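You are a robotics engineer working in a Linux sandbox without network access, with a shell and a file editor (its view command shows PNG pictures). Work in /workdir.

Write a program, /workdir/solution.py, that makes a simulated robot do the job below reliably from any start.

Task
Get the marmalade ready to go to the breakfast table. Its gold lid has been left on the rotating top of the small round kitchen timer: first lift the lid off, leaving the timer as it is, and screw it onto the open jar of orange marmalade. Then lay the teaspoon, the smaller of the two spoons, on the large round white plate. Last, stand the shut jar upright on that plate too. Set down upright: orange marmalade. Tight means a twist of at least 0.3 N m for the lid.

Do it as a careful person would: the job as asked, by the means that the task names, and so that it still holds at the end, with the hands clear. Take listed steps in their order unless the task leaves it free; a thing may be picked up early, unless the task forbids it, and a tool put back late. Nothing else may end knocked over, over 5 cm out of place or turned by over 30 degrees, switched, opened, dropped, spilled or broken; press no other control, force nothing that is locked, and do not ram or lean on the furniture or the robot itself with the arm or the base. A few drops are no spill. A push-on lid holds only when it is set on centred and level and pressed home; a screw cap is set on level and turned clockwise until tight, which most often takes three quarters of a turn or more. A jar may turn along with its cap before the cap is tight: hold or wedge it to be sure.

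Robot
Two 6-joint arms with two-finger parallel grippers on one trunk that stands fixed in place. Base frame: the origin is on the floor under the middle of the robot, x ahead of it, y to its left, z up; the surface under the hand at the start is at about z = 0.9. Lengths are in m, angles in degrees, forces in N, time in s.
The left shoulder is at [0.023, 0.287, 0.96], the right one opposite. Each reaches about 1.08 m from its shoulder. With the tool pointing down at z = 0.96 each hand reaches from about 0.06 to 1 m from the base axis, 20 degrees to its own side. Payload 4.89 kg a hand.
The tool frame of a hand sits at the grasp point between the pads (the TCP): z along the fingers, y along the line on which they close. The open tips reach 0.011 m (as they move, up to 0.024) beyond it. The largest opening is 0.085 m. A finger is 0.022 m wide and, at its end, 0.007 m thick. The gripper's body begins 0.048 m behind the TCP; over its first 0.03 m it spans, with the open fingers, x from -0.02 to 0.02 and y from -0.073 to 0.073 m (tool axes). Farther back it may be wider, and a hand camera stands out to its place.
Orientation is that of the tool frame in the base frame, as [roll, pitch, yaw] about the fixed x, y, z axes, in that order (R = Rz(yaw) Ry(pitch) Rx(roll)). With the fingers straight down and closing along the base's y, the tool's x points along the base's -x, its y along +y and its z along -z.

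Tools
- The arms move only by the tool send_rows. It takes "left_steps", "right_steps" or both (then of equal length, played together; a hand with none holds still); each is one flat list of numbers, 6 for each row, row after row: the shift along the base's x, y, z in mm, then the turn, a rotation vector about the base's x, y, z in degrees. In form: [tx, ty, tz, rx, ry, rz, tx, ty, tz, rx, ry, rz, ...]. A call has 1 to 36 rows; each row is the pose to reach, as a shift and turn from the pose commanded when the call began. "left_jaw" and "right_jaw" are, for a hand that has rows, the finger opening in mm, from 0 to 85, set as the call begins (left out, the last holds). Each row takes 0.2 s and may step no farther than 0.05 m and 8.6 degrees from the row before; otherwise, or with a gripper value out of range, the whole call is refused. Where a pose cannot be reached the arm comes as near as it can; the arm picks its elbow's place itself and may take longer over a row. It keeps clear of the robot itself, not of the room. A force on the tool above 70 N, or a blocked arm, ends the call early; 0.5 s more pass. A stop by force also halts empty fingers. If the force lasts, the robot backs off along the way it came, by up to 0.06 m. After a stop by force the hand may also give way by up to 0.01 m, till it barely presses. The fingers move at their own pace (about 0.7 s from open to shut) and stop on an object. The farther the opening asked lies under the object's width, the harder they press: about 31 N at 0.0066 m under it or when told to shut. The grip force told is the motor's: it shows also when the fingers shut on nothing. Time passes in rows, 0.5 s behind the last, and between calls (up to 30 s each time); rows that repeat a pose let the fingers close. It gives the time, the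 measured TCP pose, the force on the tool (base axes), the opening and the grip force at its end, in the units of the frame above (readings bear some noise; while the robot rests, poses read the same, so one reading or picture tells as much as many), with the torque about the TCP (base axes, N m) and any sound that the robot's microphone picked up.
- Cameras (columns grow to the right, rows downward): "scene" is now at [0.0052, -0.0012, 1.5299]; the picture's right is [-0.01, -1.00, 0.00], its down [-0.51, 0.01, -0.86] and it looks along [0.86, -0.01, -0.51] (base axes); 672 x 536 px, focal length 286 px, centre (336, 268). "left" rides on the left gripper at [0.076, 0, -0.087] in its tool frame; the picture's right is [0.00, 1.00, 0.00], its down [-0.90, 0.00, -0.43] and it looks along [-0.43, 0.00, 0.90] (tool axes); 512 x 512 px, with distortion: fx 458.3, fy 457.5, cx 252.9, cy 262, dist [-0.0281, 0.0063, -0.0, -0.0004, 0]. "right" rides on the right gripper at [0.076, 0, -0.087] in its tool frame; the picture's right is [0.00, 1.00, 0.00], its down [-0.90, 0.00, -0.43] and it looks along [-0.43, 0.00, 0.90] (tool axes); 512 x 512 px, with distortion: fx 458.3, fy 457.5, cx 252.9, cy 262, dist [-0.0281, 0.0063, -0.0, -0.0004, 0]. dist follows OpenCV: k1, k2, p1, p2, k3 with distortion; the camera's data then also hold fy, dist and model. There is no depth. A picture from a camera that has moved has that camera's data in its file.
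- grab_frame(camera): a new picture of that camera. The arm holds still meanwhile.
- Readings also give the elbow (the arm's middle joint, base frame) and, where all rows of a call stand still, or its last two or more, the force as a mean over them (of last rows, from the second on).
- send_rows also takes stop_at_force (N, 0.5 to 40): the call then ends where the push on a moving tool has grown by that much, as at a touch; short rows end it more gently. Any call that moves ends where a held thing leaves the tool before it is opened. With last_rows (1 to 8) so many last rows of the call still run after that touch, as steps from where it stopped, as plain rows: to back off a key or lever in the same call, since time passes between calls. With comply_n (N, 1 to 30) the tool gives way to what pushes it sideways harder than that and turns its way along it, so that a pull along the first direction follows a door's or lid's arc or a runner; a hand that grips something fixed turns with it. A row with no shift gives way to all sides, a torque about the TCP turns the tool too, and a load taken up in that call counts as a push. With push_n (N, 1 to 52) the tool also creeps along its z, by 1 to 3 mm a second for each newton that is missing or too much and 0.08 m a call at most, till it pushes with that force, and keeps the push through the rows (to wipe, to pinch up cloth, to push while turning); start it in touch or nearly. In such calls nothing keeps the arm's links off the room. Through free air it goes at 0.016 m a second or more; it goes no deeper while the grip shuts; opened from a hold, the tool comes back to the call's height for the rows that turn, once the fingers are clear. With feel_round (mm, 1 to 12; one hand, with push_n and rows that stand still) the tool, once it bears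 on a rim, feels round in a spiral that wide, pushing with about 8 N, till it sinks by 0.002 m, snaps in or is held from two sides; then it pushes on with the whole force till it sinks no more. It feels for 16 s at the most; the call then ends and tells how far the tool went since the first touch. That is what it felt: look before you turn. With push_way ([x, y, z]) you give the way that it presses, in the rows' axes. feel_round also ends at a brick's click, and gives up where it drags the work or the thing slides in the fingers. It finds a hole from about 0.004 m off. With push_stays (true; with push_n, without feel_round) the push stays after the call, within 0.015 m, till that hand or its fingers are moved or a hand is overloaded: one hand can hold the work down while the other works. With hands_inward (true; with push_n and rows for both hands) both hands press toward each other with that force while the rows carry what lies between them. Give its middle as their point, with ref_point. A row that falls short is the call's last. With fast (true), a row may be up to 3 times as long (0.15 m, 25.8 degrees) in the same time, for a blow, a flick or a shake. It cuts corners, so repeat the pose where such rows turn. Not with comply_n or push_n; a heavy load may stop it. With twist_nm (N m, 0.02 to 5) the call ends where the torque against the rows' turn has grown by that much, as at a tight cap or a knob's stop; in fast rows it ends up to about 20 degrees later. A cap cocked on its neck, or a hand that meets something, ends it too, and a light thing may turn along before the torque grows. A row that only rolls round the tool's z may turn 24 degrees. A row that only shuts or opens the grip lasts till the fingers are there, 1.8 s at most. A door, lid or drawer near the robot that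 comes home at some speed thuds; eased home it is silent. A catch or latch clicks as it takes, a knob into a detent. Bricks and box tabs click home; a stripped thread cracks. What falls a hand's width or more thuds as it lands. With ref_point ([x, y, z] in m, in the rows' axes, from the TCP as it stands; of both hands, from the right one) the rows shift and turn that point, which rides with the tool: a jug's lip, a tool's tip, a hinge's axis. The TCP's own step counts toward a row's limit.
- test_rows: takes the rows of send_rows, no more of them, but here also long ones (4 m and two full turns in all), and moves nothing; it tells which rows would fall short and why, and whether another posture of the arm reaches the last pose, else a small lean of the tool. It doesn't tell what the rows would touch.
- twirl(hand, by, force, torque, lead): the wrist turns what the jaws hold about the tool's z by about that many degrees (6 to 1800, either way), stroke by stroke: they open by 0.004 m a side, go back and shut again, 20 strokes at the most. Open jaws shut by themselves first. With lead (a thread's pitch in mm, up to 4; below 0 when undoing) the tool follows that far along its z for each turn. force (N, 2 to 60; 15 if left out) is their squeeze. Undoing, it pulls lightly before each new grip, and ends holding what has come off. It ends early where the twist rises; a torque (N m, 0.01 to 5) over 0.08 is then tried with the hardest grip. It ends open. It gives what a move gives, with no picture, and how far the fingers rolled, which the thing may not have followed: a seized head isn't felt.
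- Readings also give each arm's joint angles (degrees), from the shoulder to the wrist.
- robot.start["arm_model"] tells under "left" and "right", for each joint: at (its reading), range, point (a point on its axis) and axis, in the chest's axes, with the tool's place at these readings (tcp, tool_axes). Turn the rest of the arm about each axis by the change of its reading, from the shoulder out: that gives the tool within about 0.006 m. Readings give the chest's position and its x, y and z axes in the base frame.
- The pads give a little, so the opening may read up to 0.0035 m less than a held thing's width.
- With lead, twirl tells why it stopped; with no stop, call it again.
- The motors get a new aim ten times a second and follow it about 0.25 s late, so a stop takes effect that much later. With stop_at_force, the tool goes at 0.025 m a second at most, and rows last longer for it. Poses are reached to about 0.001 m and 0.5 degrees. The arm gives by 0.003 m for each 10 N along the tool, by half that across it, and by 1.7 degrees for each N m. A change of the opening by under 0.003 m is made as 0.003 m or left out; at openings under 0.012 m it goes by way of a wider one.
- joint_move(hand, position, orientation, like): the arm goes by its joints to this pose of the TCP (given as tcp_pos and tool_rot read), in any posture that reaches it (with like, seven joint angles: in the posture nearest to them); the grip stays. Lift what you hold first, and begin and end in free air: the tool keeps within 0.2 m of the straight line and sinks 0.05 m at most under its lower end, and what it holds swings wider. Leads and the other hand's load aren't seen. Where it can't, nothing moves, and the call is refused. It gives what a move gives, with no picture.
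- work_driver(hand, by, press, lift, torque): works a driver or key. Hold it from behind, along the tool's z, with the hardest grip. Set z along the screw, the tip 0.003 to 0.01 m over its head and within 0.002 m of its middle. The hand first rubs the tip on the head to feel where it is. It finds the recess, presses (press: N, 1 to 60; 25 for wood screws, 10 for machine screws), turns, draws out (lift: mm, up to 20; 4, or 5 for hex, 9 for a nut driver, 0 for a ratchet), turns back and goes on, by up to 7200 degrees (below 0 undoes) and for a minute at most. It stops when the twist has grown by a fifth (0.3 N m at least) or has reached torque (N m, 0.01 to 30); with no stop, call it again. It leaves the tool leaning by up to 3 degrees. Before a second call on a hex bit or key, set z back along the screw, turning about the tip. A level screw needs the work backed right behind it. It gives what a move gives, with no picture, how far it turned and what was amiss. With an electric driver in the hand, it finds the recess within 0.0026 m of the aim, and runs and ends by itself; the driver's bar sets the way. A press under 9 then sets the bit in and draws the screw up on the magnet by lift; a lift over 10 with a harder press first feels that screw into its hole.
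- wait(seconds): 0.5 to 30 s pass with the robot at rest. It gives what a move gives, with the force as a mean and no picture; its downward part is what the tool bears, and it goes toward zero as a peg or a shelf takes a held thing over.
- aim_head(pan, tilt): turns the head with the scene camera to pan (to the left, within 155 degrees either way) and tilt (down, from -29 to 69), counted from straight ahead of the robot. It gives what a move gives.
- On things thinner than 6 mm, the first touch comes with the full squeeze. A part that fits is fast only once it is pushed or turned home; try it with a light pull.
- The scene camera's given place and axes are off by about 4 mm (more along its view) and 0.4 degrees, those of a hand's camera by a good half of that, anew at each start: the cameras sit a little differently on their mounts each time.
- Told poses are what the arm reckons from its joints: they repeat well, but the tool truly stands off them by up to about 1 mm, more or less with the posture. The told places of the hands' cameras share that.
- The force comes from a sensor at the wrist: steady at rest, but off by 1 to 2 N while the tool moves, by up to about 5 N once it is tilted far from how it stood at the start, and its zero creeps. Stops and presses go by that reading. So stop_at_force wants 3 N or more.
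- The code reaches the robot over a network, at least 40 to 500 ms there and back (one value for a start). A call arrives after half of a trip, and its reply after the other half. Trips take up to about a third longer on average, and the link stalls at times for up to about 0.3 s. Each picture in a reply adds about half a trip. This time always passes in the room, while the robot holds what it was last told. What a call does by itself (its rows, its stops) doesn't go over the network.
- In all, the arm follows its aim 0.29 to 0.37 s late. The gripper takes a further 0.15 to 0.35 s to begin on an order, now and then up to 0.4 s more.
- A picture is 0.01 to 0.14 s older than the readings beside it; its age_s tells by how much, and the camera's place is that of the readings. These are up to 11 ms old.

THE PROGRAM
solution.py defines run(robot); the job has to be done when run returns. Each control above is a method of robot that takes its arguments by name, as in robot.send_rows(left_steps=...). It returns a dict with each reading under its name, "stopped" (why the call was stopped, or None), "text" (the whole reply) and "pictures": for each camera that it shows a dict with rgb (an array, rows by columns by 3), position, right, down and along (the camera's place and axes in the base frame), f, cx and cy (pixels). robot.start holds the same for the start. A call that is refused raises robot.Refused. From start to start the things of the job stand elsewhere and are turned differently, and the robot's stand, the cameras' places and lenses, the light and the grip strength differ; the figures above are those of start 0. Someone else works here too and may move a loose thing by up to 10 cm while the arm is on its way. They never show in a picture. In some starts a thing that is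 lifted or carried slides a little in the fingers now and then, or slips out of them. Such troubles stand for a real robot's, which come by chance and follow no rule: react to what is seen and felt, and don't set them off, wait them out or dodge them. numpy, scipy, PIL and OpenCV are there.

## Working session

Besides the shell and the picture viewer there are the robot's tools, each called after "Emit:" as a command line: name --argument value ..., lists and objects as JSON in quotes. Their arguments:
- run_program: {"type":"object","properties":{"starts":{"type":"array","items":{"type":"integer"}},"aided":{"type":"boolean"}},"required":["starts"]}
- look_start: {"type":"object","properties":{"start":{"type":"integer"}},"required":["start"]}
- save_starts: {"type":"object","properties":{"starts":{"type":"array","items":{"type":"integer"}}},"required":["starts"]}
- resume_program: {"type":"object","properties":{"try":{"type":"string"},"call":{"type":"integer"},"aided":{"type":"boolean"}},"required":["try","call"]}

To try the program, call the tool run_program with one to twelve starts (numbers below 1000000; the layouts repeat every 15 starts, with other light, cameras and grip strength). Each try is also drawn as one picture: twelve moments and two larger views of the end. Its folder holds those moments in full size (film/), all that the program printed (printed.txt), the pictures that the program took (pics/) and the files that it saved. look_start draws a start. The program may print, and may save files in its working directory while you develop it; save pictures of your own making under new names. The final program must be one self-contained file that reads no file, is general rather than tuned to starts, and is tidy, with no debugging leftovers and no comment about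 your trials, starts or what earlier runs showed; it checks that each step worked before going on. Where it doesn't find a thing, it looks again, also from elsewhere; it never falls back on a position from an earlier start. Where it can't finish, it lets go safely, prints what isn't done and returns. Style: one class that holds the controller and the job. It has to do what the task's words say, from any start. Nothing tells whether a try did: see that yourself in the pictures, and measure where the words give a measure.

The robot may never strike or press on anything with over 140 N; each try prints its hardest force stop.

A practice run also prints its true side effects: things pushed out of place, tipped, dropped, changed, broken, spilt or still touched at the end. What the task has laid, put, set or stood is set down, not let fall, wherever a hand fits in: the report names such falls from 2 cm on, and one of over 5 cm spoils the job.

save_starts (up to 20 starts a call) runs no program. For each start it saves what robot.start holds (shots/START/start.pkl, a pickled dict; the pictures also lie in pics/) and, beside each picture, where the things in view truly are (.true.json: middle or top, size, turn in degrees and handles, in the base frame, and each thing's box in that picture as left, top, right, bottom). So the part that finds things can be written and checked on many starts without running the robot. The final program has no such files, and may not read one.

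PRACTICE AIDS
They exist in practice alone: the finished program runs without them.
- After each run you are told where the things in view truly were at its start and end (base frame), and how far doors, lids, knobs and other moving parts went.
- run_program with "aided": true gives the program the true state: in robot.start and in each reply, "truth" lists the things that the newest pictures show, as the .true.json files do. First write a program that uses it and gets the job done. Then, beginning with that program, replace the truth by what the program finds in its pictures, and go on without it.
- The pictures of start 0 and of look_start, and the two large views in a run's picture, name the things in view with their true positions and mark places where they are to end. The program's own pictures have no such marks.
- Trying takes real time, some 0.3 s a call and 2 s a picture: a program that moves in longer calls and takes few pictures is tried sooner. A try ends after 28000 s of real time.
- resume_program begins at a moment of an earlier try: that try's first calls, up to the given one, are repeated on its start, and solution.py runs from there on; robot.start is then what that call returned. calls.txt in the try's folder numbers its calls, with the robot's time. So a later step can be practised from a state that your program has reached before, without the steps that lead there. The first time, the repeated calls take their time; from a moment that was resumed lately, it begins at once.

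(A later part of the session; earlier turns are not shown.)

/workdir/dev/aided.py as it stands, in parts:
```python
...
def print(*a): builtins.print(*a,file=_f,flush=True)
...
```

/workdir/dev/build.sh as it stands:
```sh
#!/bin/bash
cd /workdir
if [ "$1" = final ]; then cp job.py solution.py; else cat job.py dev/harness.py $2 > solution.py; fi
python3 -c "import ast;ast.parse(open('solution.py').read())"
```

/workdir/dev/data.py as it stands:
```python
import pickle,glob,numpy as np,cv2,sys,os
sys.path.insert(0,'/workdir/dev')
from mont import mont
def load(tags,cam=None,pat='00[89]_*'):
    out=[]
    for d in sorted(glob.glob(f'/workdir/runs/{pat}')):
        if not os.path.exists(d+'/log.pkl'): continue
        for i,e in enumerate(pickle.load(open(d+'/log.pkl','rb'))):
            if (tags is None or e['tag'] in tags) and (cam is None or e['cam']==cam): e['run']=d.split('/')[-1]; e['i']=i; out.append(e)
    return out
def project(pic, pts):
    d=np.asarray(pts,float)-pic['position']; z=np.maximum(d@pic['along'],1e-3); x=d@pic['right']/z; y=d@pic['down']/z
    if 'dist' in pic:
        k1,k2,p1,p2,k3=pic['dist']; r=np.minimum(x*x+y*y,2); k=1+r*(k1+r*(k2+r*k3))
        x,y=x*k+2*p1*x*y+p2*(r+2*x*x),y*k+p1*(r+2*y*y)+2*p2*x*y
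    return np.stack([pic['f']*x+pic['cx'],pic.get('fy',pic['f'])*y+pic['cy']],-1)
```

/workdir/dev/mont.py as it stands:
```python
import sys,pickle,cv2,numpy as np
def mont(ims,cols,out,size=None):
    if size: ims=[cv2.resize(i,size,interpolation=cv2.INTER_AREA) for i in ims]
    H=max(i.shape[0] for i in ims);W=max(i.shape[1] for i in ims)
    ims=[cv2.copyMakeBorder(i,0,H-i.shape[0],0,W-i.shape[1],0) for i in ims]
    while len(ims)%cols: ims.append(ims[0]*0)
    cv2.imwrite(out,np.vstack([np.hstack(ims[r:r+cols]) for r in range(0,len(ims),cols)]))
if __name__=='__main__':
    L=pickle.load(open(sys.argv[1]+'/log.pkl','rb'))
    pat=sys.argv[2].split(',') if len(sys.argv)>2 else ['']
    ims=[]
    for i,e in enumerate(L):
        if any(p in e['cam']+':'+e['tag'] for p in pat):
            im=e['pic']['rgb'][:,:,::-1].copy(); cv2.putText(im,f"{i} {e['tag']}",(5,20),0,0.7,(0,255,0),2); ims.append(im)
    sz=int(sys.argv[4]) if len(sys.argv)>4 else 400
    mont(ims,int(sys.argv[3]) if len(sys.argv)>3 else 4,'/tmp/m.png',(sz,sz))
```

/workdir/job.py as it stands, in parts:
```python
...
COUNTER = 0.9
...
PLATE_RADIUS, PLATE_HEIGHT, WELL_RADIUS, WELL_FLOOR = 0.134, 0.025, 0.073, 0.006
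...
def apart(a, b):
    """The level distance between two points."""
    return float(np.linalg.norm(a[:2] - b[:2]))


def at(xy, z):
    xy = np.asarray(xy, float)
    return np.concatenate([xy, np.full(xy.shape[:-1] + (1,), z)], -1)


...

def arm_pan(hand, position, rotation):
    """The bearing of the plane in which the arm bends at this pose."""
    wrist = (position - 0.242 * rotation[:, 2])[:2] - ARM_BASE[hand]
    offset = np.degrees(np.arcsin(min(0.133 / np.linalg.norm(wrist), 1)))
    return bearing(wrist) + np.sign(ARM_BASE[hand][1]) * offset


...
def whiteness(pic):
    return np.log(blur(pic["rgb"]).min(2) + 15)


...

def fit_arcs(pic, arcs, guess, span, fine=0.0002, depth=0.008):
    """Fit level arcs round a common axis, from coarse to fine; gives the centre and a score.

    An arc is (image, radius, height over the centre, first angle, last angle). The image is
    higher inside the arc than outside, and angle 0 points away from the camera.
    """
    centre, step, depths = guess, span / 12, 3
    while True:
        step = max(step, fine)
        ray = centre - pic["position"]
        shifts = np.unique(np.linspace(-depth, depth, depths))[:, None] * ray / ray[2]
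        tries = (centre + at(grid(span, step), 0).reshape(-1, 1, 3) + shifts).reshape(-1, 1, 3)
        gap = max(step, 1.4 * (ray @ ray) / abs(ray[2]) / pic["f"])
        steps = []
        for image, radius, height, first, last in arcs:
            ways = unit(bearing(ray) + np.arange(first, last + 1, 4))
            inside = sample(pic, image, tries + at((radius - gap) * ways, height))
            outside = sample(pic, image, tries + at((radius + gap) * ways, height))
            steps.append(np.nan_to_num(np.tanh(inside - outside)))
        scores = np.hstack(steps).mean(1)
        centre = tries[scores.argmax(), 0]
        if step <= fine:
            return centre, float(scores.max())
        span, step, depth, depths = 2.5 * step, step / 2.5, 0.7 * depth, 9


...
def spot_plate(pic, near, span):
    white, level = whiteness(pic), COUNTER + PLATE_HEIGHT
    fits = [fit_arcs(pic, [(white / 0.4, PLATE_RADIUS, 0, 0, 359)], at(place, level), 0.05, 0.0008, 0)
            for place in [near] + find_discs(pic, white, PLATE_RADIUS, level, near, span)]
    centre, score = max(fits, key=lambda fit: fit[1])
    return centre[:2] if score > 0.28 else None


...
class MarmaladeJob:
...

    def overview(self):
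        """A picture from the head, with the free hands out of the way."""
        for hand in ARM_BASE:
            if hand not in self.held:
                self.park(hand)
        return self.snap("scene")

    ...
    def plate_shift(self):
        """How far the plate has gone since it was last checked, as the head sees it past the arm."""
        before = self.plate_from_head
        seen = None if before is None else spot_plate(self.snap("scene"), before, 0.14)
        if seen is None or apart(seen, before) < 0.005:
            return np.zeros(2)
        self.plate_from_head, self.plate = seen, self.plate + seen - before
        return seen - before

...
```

```bash
cd /workdir; cat > dev/brief.sh <<'E'
#!/bin/bash
# brief view of traces: only the unusual lines
for d in "$@"; do echo "=== $d"; grep -n "False\|None\|short\|sound\|STOP\|truth \(dinner\|kitchen\|spoon\|fork\)\|plate_shift -> \[-\?0\.0[1-9]\|aside\|feel" $d/trace.txt | grep -v "push_n': 6" | sed 's/stopped in row [0-9]* ([a-z]* hand)://; s/stop_at_force/saf/; s/ F \[.*STOP/ STOP/' | cut -c1-150; done
E
chmod +x dev/brief.sh; dev/brief.sh runs/013_start{3,9,14,2,13,5}
```

```text
=== runs/013_start3
21:    #42 t89.0 left {'saf': 5} tcp [0.5543, -0.0289, 1.0186] w 0.0612 STOP  TOUCH 
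41:    #95 t198.6 right {'saf': 4} tcp [0.5941, -0.2293, 0.9239] w 0.0308 STOP  TOUCH 
51:    #103 t221.3 right {'saf': 3} tcp [0.767, -0.0224, 0.9311] w 0.0073 STOP  TOUCH 
56:#105 pic26 spoon_step -> False
87:    #132 t287.2 left {'saf': 7} tcp [0.8078, 0.0322, 0.9783] w 0.07 STOP  TOUCH 
102:    #139 t297.1 left {'saf': 7} tcp [0.8095, 0.0331, 0.978] w 0.07 STOP  TOUCH 
106:#141 pic40 jar_step -> False
=== runs/013_start9
21:    #42 t86.6 left {'saf': 5} tcp [0.5445, 0.0132, 1.0201] w 0.0612 STOP  TOUCH 
41:    #95 t191.4 right {'saf': 4} tcp [0.5367, -0.1619, 0.9239] w 0.0304 STOP  TOUCH 
53:    #105 t213.9 right {'saf': 3} tcp [0.7547, -0.0757, 0.931] w 0.0068 STOP  TOUCH 
57:#107 pic27 spoon_step -> False
84:    #132 t275.0 left {'saf': 7} tcp [0.8025, -0.0271, 0.9769] w 0.0716 STOP  TOUCH 
99:    #139 t284.6 left {'saf': 7} tcp [0.8053, -0.0264, 0.9769] w 0.0716 STOP  TOUCH 
114:    #146 t293.7 left {'saf': 7} tcp [0.8046, -0.0234, 0.982] w 0.0716 STOP  TOUCH 
125:    #151 t301.2 left {'saf': 7} tcp [0.8015, -0.0295, 0.9819] w 0.0716 STOP  TOUCH 
129:#153 pic45 jar_step -> False
=== runs/013_start14
21:    #42 t92.9 left {'saf': 5} tcp [0.5734, 0.0288, 1.022] w 0.0603 STOP  TOUCH 
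40:    #94 t204.6 right {'saf': 4} tcp [0.6093, -0.2243, 0.9237] w 0.0296 STOP  TOUCH 
44:    #98 t209.5 right {} tcp [0.6084, -0.2243, 0.9661] w 0.0 STOP  the held thing left the tool 
45:#98 pic24 spoon_step -> False
53:    #112 t246.1 right {'saf': 4} tcp [0.6049, -0.2177, 0.9235] w 0.0304 STOP  TOUCH 
65:    #122 t273.1 right {'saf': 3} tcp [0.8352, -0.0083, 0.9346] w 0.0073 STOP  TOUCH 
73:    #127 t282.2 right {'saf': 3} tcp [0.841, -0.0075, 0.9318] w 0.0073 STOP  TOUCH 
78:#129 pic34 spoon_step -> False
79:    #131 t287.6 right {} tcp [0.8353, -0.0102, 1.0503] w 0.0299 F [0.2, 0.1, -1.4] Mz 0.01  ['right hand out of reach, approached as far as the arm
106:    #154 t349.9 left {'saf': 7} tcp [0.8921, 0.046, 0.9763] w 0.0707 STOP  TOUCH 
108:#155 pic44 plate_shift -> [-0.0109, -0.0016]
121:    #161 t361.1 left {'saf': 7} tcp [0.8884, 0.0492, 0.9766] w 0.0707 STOP  TOUCH 
125:#163 pic47 jar_step -> False
=== runs/013_start2
21:    #42 t100.6 left {'saf': 5} tcp [0.5763, -0.0282, 1.0195] w 0.06 STOP  TOUCH 
39:    #93 t218.2 right {'saf': 4} tcp [0.6374, -0.2795, 0.9237] w 0.0304 STOP  TOUCH 
52:    #103 t246.3 right {'saf': 3} tcp [0.8193, -0.0321, 0.9352] w 0.0068 STOP  TOUCH 
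63:    #110 t258.0 right {'saf': 3} tcp [0.8215, -0.0348, 0.9376] w 0.0068 STOP  TOUCH 
68:#112 pic30 spoon_step -> False
95:    #137 t329.0 left {'saf': 7} tcp [0.8625, 0.0334, 0.9761] w 0.0714 STOP  TOUCH 
110:    #144 t341.1 left {'saf': 7} tcp [0.8587, 0.0312, 0.9761] w 0.0714 STOP  TOUCH 
114:#146 pic43 jar_step -> False
=== runs/013_start13
21:    #42 t85.7 left {'saf': 5} tcp [0.5108, 0.0189, 1.0192] w 0.0601 STOP  TOUCH 
40:    #94 t190.2 right {'saf': 4} tcp [0.6033, -0.1764, 0.9235] w 0.03 STOP  TOUCH 
49:    #102 t210.8 right {'saf': 3} tcp [0.7756, -0.0294, 0.9329] w 0.0068 STOP  TOUCH 
54:#104 pic26 spoon_step -> False
81:    #129 t274.2 left {'saf': 7} tcp [0.8151, 0.0317, 0.9783] w 0.0712 STOP  TOUCH 
96:    #136 t283.5 left {'saf': 7} tcp [0.814, 0.0359, 0.9782] w 0.0712 STOP  TOUCH 
111:    #143 t292.7 left {'saf': 7} tcp [0.8145, 0.0363, 0.9796] w 0.0705 STOP  TOUCH 
126:    #150 t301.8 left {'saf': 7} tcp [0.8129, 0.0356, 0.9798] w 0.0705 STOP  TOUCH 
143:#158 pic48 jar_step -> False
146:    #159 t312.9 left {'saf': 7} tcp [0.8084, 0.0286, 0.9796] w 0.0705 STOP  TOUCH 
=== runs/013_start5
21:    #43 t88.0 left {'saf': 5} tcp [0.4849, -0.0839, 1.0194] w 0.0604 STOP  TOUCH 
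51:    #103 t206.5 left {'saf': 7} tcp [0.4854, 0.0168, 0.9708] w 0.0704 STOP  TOUCH 
53:#106 pic25 move_jar_aside -> None
54:#106 pic25 pick_spoon -> False
55:#106 pic25 spoon_step -> False
62:    #117 t240.7 right {'saf': 4} tcp [0.5667, -0.0972, 0.9237] w 0.03 STOP  TOUCH 
70:    #124 t257.2 right {'saf': 3} tcp [0.7137, -0.0716, 0.9338] w 0.0068 STOP  TOUCH 
75:#126 pic32 spoon_step -> False
93:    #147 t302.7 left {} tcp [0.4847, 0.0132, 1.0067] w 0.066 STOP  the held thing left the tool 
94:#147 pic40 pick_jar -> False
95:#147 pic40 jar_step -> False
119:    #166 t352.2 left {'saf': 7} tcp [0.7681, -0.0219, 0.98] w 0.07 STOP  TOUCH 
134:    #173 t361.6 left {'saf': 7} tcp [0.765, -0.0223, 0.9801] w 0.07 STOP  TOUCH 
149:    #180 t370.9 left {'saf': 7} tcp [0.7659, -0.0211, 0.9797] w 0.07 STOP  TOUCH 
164:    #187 t380.2 left {'saf': 7} tcp [0.7657, -0.0218, 0.9798] w 0.07 STOP  TOUCH 
179:    #194 t389.6 left {'saf': 7} tcp [0.7671, -0.0205, 0.9798] w 0.07 STOP  TOUCH 
188:#198 pic60 jar_step -> False
191:    #199 t397.4 left {'saf': 7} tcp [0.7657, -0.0296, 0.9799] w 0.07 STOP  TOUCH 
```

View /workdir/runs/013_start6/film.png

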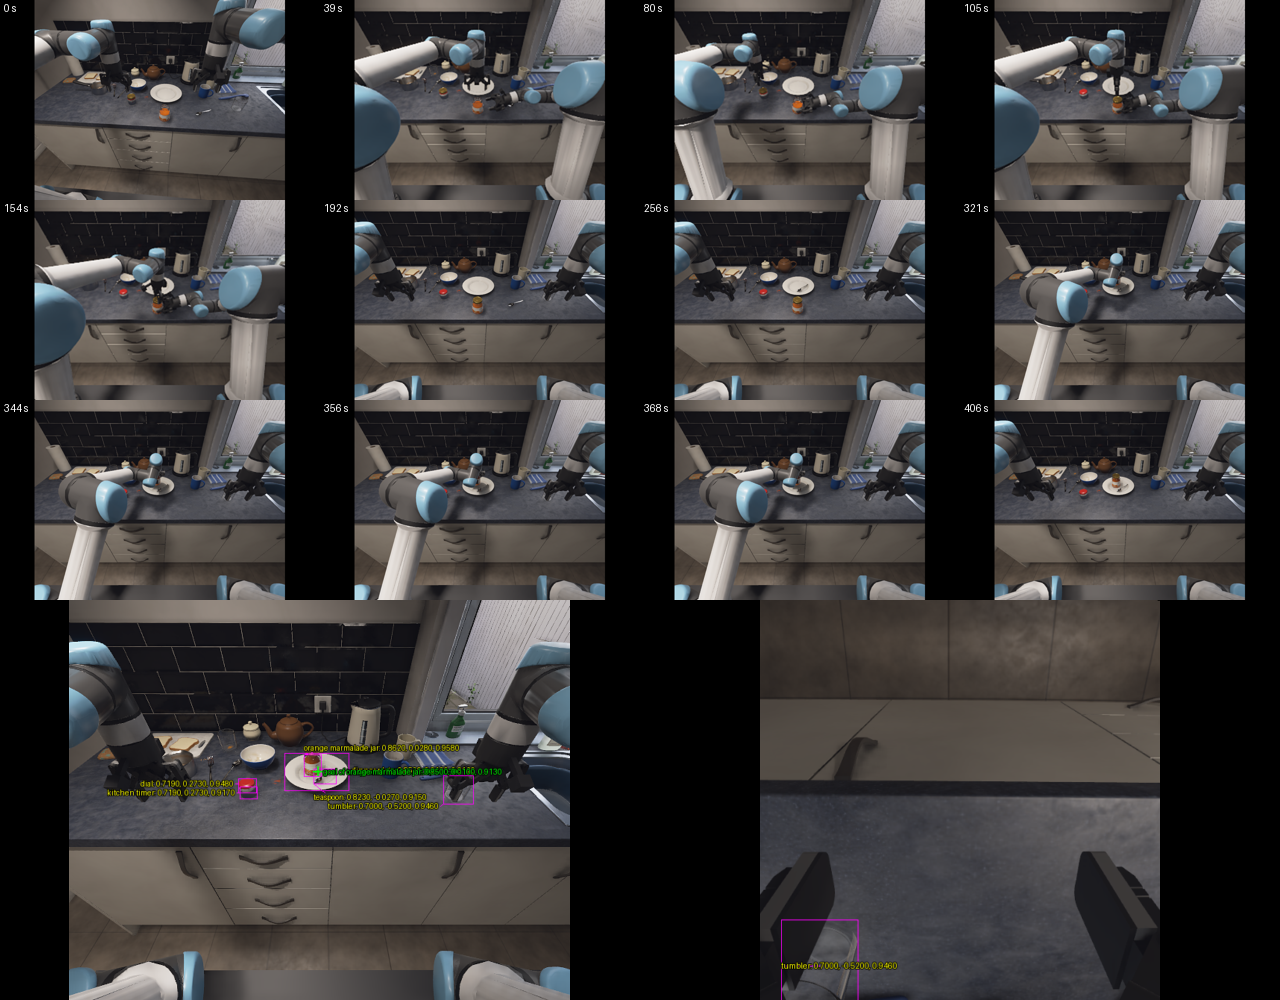

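```bash
cd /workdir; sed -n 88,104p runs/013_start5/trace.txt | cut -c1-200; echo; sed -n 40,80p runs/013_start14/trace.txt | cut -c1-330; python3 - <<'E'
import sys; sys.path.insert(0,'dev'); sys.path.insert(0,'.')
from data import *
import job
E=[e for e in load(None,'scene','013_*') if e['tag'].startswith('plate_shift')]
ims=[]
for r in ('013_start1','013_start6','013_start14','013_start5'):
    es=[e for e in E if e['run']==r]
    for e in (es[0],es[1],es[-3],es[-2]):
        c=project(e['pic'],e['truth']['dinner plate']['centre']).astype(int)
        ims.append(cv2.resize(e['pic']['rgb'][c[1]-55:c[1]+45,c[0]-60:c[0]+60],(360,300),interpolation=cv2.INTER_CUBIC))
mont(ims,4,'/tmp/m.png',None)
E
```

```text
#142 pic39 jar_spot -> ([0.018, 0.018],0.0175)
0.77 #144 pic40 still_there -> True
    #146 t300.1 left {'left_jaw': 65} tcp [0.4843, 0.0135, 0.9725] w 0.0716 F [1.6, 0.1, -1.0] Mz 0.02  
      truth orange marmalade jar [0.489, 0.018, 0.953] yaw -119.0 tilt 3
      truth lid [0.489, 0.015, 1.001] yaw -48.0 tilt 3
    #147 t302.7 left {} tcp [0.4847, 0.0132, 1.0067] w 0.066 F [0.7, 2.3, -0.6] Mz -0.06 STOP stopped in row 9 (left hand): the held thing left the tool 
#147 pic40 pick_jar -> False
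#147 pic40 jar_step -> False
      truth orange marmalade jar [0.488, 0.021, 0.951] yaw -119.0 tilt 0
      truth lid [0.488, 0.021, 1.0] yaw -48.0 tilt 0
    #148 t303.8 left {'left_jaw': 85} tcp [0.4845, 0.0132, 1.0068] w 0.0848 F [0.5, 0.8, -1.5] Mz -0.06  
0.99 0.99 0.40 0.22 #151 pic41 spot_plate -> [0.7517, -0.0408]
0.92 0.92 0.06 0.06 #153 pic42 spot_plate -> [0.75, -0.04]
0.32 0.32 0.49 0.67 0.74 0.74 0.70 #155 pic43 spot_lid -> [0.4892, 0.0195, 1.0043]
#155 pic43 find_jar -> [0.4885, 0.0201, 1.0065]
#157 pic44 find_spoons -> ((1.2505,[0.7235, -0.074],318.0000))
#157 pic44 spot_spoon -> [0.7235, -0.074, 318.0]

    #94 t204.6 right {'stop_at_force': 4} tcp [0.6093, -0.2243, 0.9237] w 0.0296 F [0.2, -0.1, 0.0] Mz 0.0 STOP stopped in row 10 (right hand): TOUCH 
    #97 t208.0 right {'right_jaw': 0} tcp [0.6083, -0.2243, 0.9246] w 0.0073 F [0.5, 0.1, -0.5] Mz 0.01  
#97 pic24 pick_spoon -> True
      truth teaspoon [0.608, -0.227, 0.907] yaw -72.0 tilt 0
    #98 t209.5 right {} tcp [0.6084, -0.2243, 0.9661] w 0.0 F [-0.3, -0.1, -1.4] Mz 0.0 STOP stopped in row 5 (right hand): the held thing left the tool 
#98 pic24 spoon_step -> False
    #99 t211.1 right {'right_jaw': 30} tcp [0.6085, -0.2243, 0.9659] w 0.0299 F [-0.4, -0.4, -1.2] Mz 0.0  
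0.04 0.99 0.27 0.29 #103 pic25 spot_plate -> [0.8833, 0.03]
0.91 0.91 0.16 0.16 #105 pic26 spot_plate -> [0.8767, 0.0242]
#107 pic27 find_spoons -> ((1.0640,[0.6067, -0.2297],289.0000))
#107 pic27 spot_spoon -> [0.6067, -0.2297, 289.0]
#109 pic28 find_spoons -> ((1.1225,[0.6069, -0.2251],288.0000))
#109 pic28 spot_spoon -> [0.6069, -0.2251, 288.0]
    #112 t246.1 right {'stop_at_force': 4} tcp [0.6049, -0.2177, 0.9235] w 0.0304 F [0.2, -0.5, -0.1] Mz 0.02 STOP stopped in row 9 (right hand): TOUCH 
    #115 t249.6 right {'right_jaw': 0} tcp [0.6049, -0.2178, 0.9247] w 0.0073 F [0.4, -0.4, -0.6] Mz 0.02  
#115 pic29 pick_spoon -> True
      truth teaspoon [0.608, -0.227, 0.949] yaw -72.0 tilt 0
      truth teaspoon [0.744, -0.106, 0.949] yaw -55.0 tilt 3
      truth teaspoon [0.848, -0.011, 0.949] yaw -42.0 tilt 5
0.81 0.81 0.37 0.35 #119 pic30 spot_plate -> [0.8783, 0.0267]
#119 pic30 plate_shift -> [-0.005, -0.0033]
      truth teaspoon [0.843, -0.014, 0.949] yaw -42.0 tilt 3
0.79 0.79 0.16 0.29 #121 pic31 spot_plate -> [0.8766, 0.0267]
#121 pic31 plate_shift -> [0.0, 0.0]
      truth teaspoon [0.843, -0.014, 0.917] yaw -42.0 tilt 3
    #122 t273.1 right {'stop_at_force': 3} tcp [0.8352, -0.0083, 0.9346] w 0.0073 F [0.6, -0.4, 0.3] Mz -0.01 STOP stopped in row 19 (right hand): TOUCH 
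0.82 0.82 0.27 0.32 #123 pic32 spot_plate -> [0.8842, 0.0275]
#123 pic32 plate_shift -> [0.0059, 0.0008]
      truth teaspoon [0.843, -0.015, 0.948] yaw -42.0 tilt 3
      truth teaspoon [0.85, -0.014, 0.948] yaw -42.0 tilt 4
0.80 0.80 0.19 0.30 #126 pic33 spot_plate -> [0.8808, 0.0267]
#126 pic33 plate_shift -> [0.0, 0.0]
      truth teaspoon [0.85, -0.014, 0.915] yaw -42.0 tilt 5
    #127 t282.2 right {'stop_at_force': 3} tcp [0.841, -0.0075, 0.9318] w 0.0073 F [0.1, 0.3, 0.1] Mz 0.02 STOP stopped in row 20 (right hand): TOUCH 
0.83 0.83 0.28 0.31 #128 pic34 spot_plate -> [0.885, 0.0284]
#128 pic34 plate_shift -> [0.0, 0.0]
      truth teaspoon [0.849, -0.01, 0.913] yaw -41.0 tilt 13
    #129 t284.0 right {'right_jaw': 30} tcp [0.841, -0.0075, 0.9318] w 0.0299 F [0.4, -0.2, -0.4] Mz 0.03  
#129 pic34 spoon_step -> False
    #131 t287.6 right {} tcp [0.8353, -0.0102, 1.0503] w 0.0299 F [0.2, 0.1, -1.4] Mz 0.01  ['right hand out of reach, approached as far as the arm can: row 2 (row 2: joint 3 at its end (1 is at the shoulder); short by 0.01 m and 0.0 degrees)']
0.05 0.99 0.28 0.30 #133 pic35 spot_plate -> [0.8833, 0.03]
```

View /tmp/m.png

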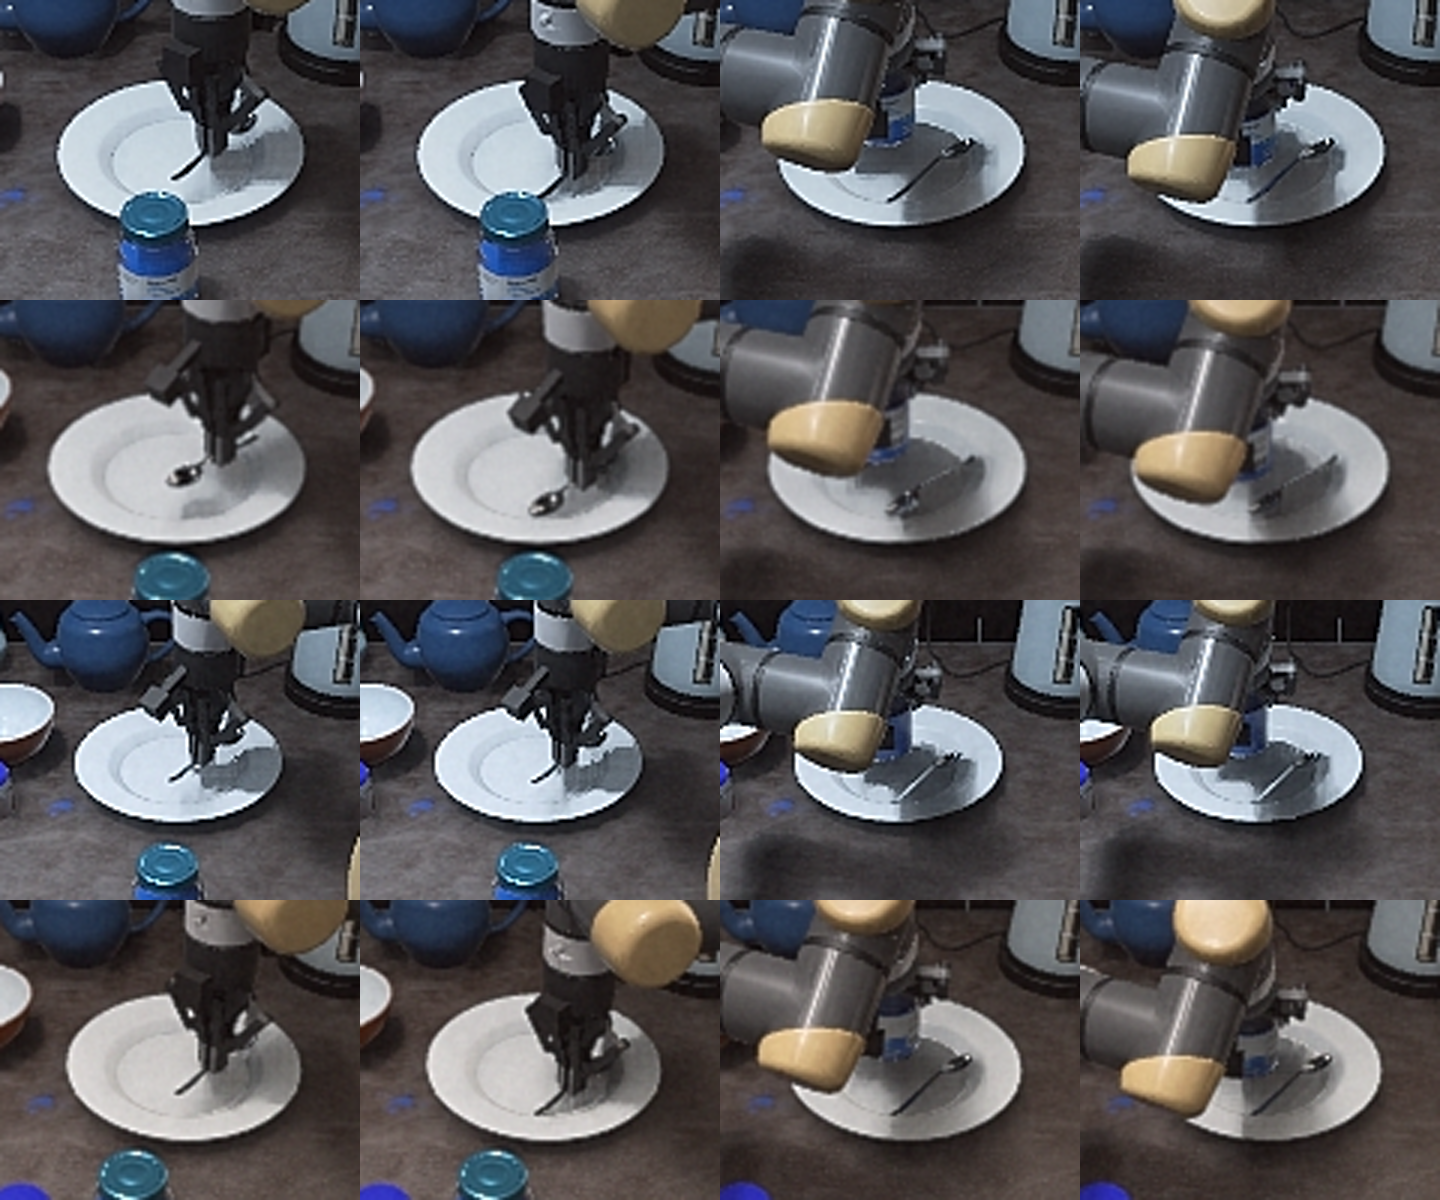

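```bash
cd /workdir; cat > dev/e_pl.py <<'E'
import sys; sys.path.insert(0,'/workdir/dev'); sys.path.insert(0,'/workdir')
from data import *
from job import *
import job
E=[e for e in load(None,'scene','013_*') if 'plate' in e['tag']]
for e in E: e['pic']['position']=np.array(e['pic']['position'])
src=open('/workdir/job.py').read()
for k,g in ((0.4,1.4),(1.0,1.4),(2.0,1.4),(1.0,1.0),(1.0,0.7),(0.6,0.7)):
    ns={}; exec(src.replace('1.4 * (ray @ ray)',f'{g} * (ray @ ray)'),ns)
    D=[];S=[]
    for e in E:
        c,s=ns['fit_arcs'](e['pic'],[(whiteness(e['pic'])/k,PLATE_RADIUS,0,0,359)],at(np.array(e['truth']['dinner plate']['centre'][:2])+[0.011,0.003],COUNTER+PLATE_HEIGHT),0.05,0.0008,0)
        if e['tag'].startswith('overview'): ref=c
        else: D.append(apart(c,ref)); S.append(s)
    print(k,g,len(D),np.round(1000*np.percentile(D,[50,90,100]),1),np.round([min(S),np.median(S)],2))
E
python3 dev/e_pl.py
```

```text
0.4 1.4 109 [ 4.1  8.2 10.9] [0.57 0.7 ]
1.0 1.4 109 [2.5 4.8 8.2] [0.44 0.55]
2.0 1.4 109 [1.9 3.8 6.5] [0.28 0.34]
1.0 1.0 109 [1.8 4.9 6.5] [0.41 0.53]
1.0 0.7 109 [1.8 3.  4.1] [0.35 0.47]
0.6 0.7 109 [1.9 4.9 6.5] [0.46 0.61]
```

```bash
cd /workdir; python3 - <<'E'
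s=open('job.py').read()
s=s.replace("[(white / 0.4, PLATE_RADIUS, 0, 0, 359)]","[(white, PLATE_RADIUS, 0, 0, 359)]")
s=s.replace("return centre[:2] if score > 0.28 else None","return centre[:2] if score > 0.25 else None")
s=s.replace("if seen is None or apart(seen, before) < 0.005:","if seen is None or apart(seen, before) < 0.011:")
open('job.py','w').write(s)
E
dev/build.sh dev
```

```text
(no output)
```

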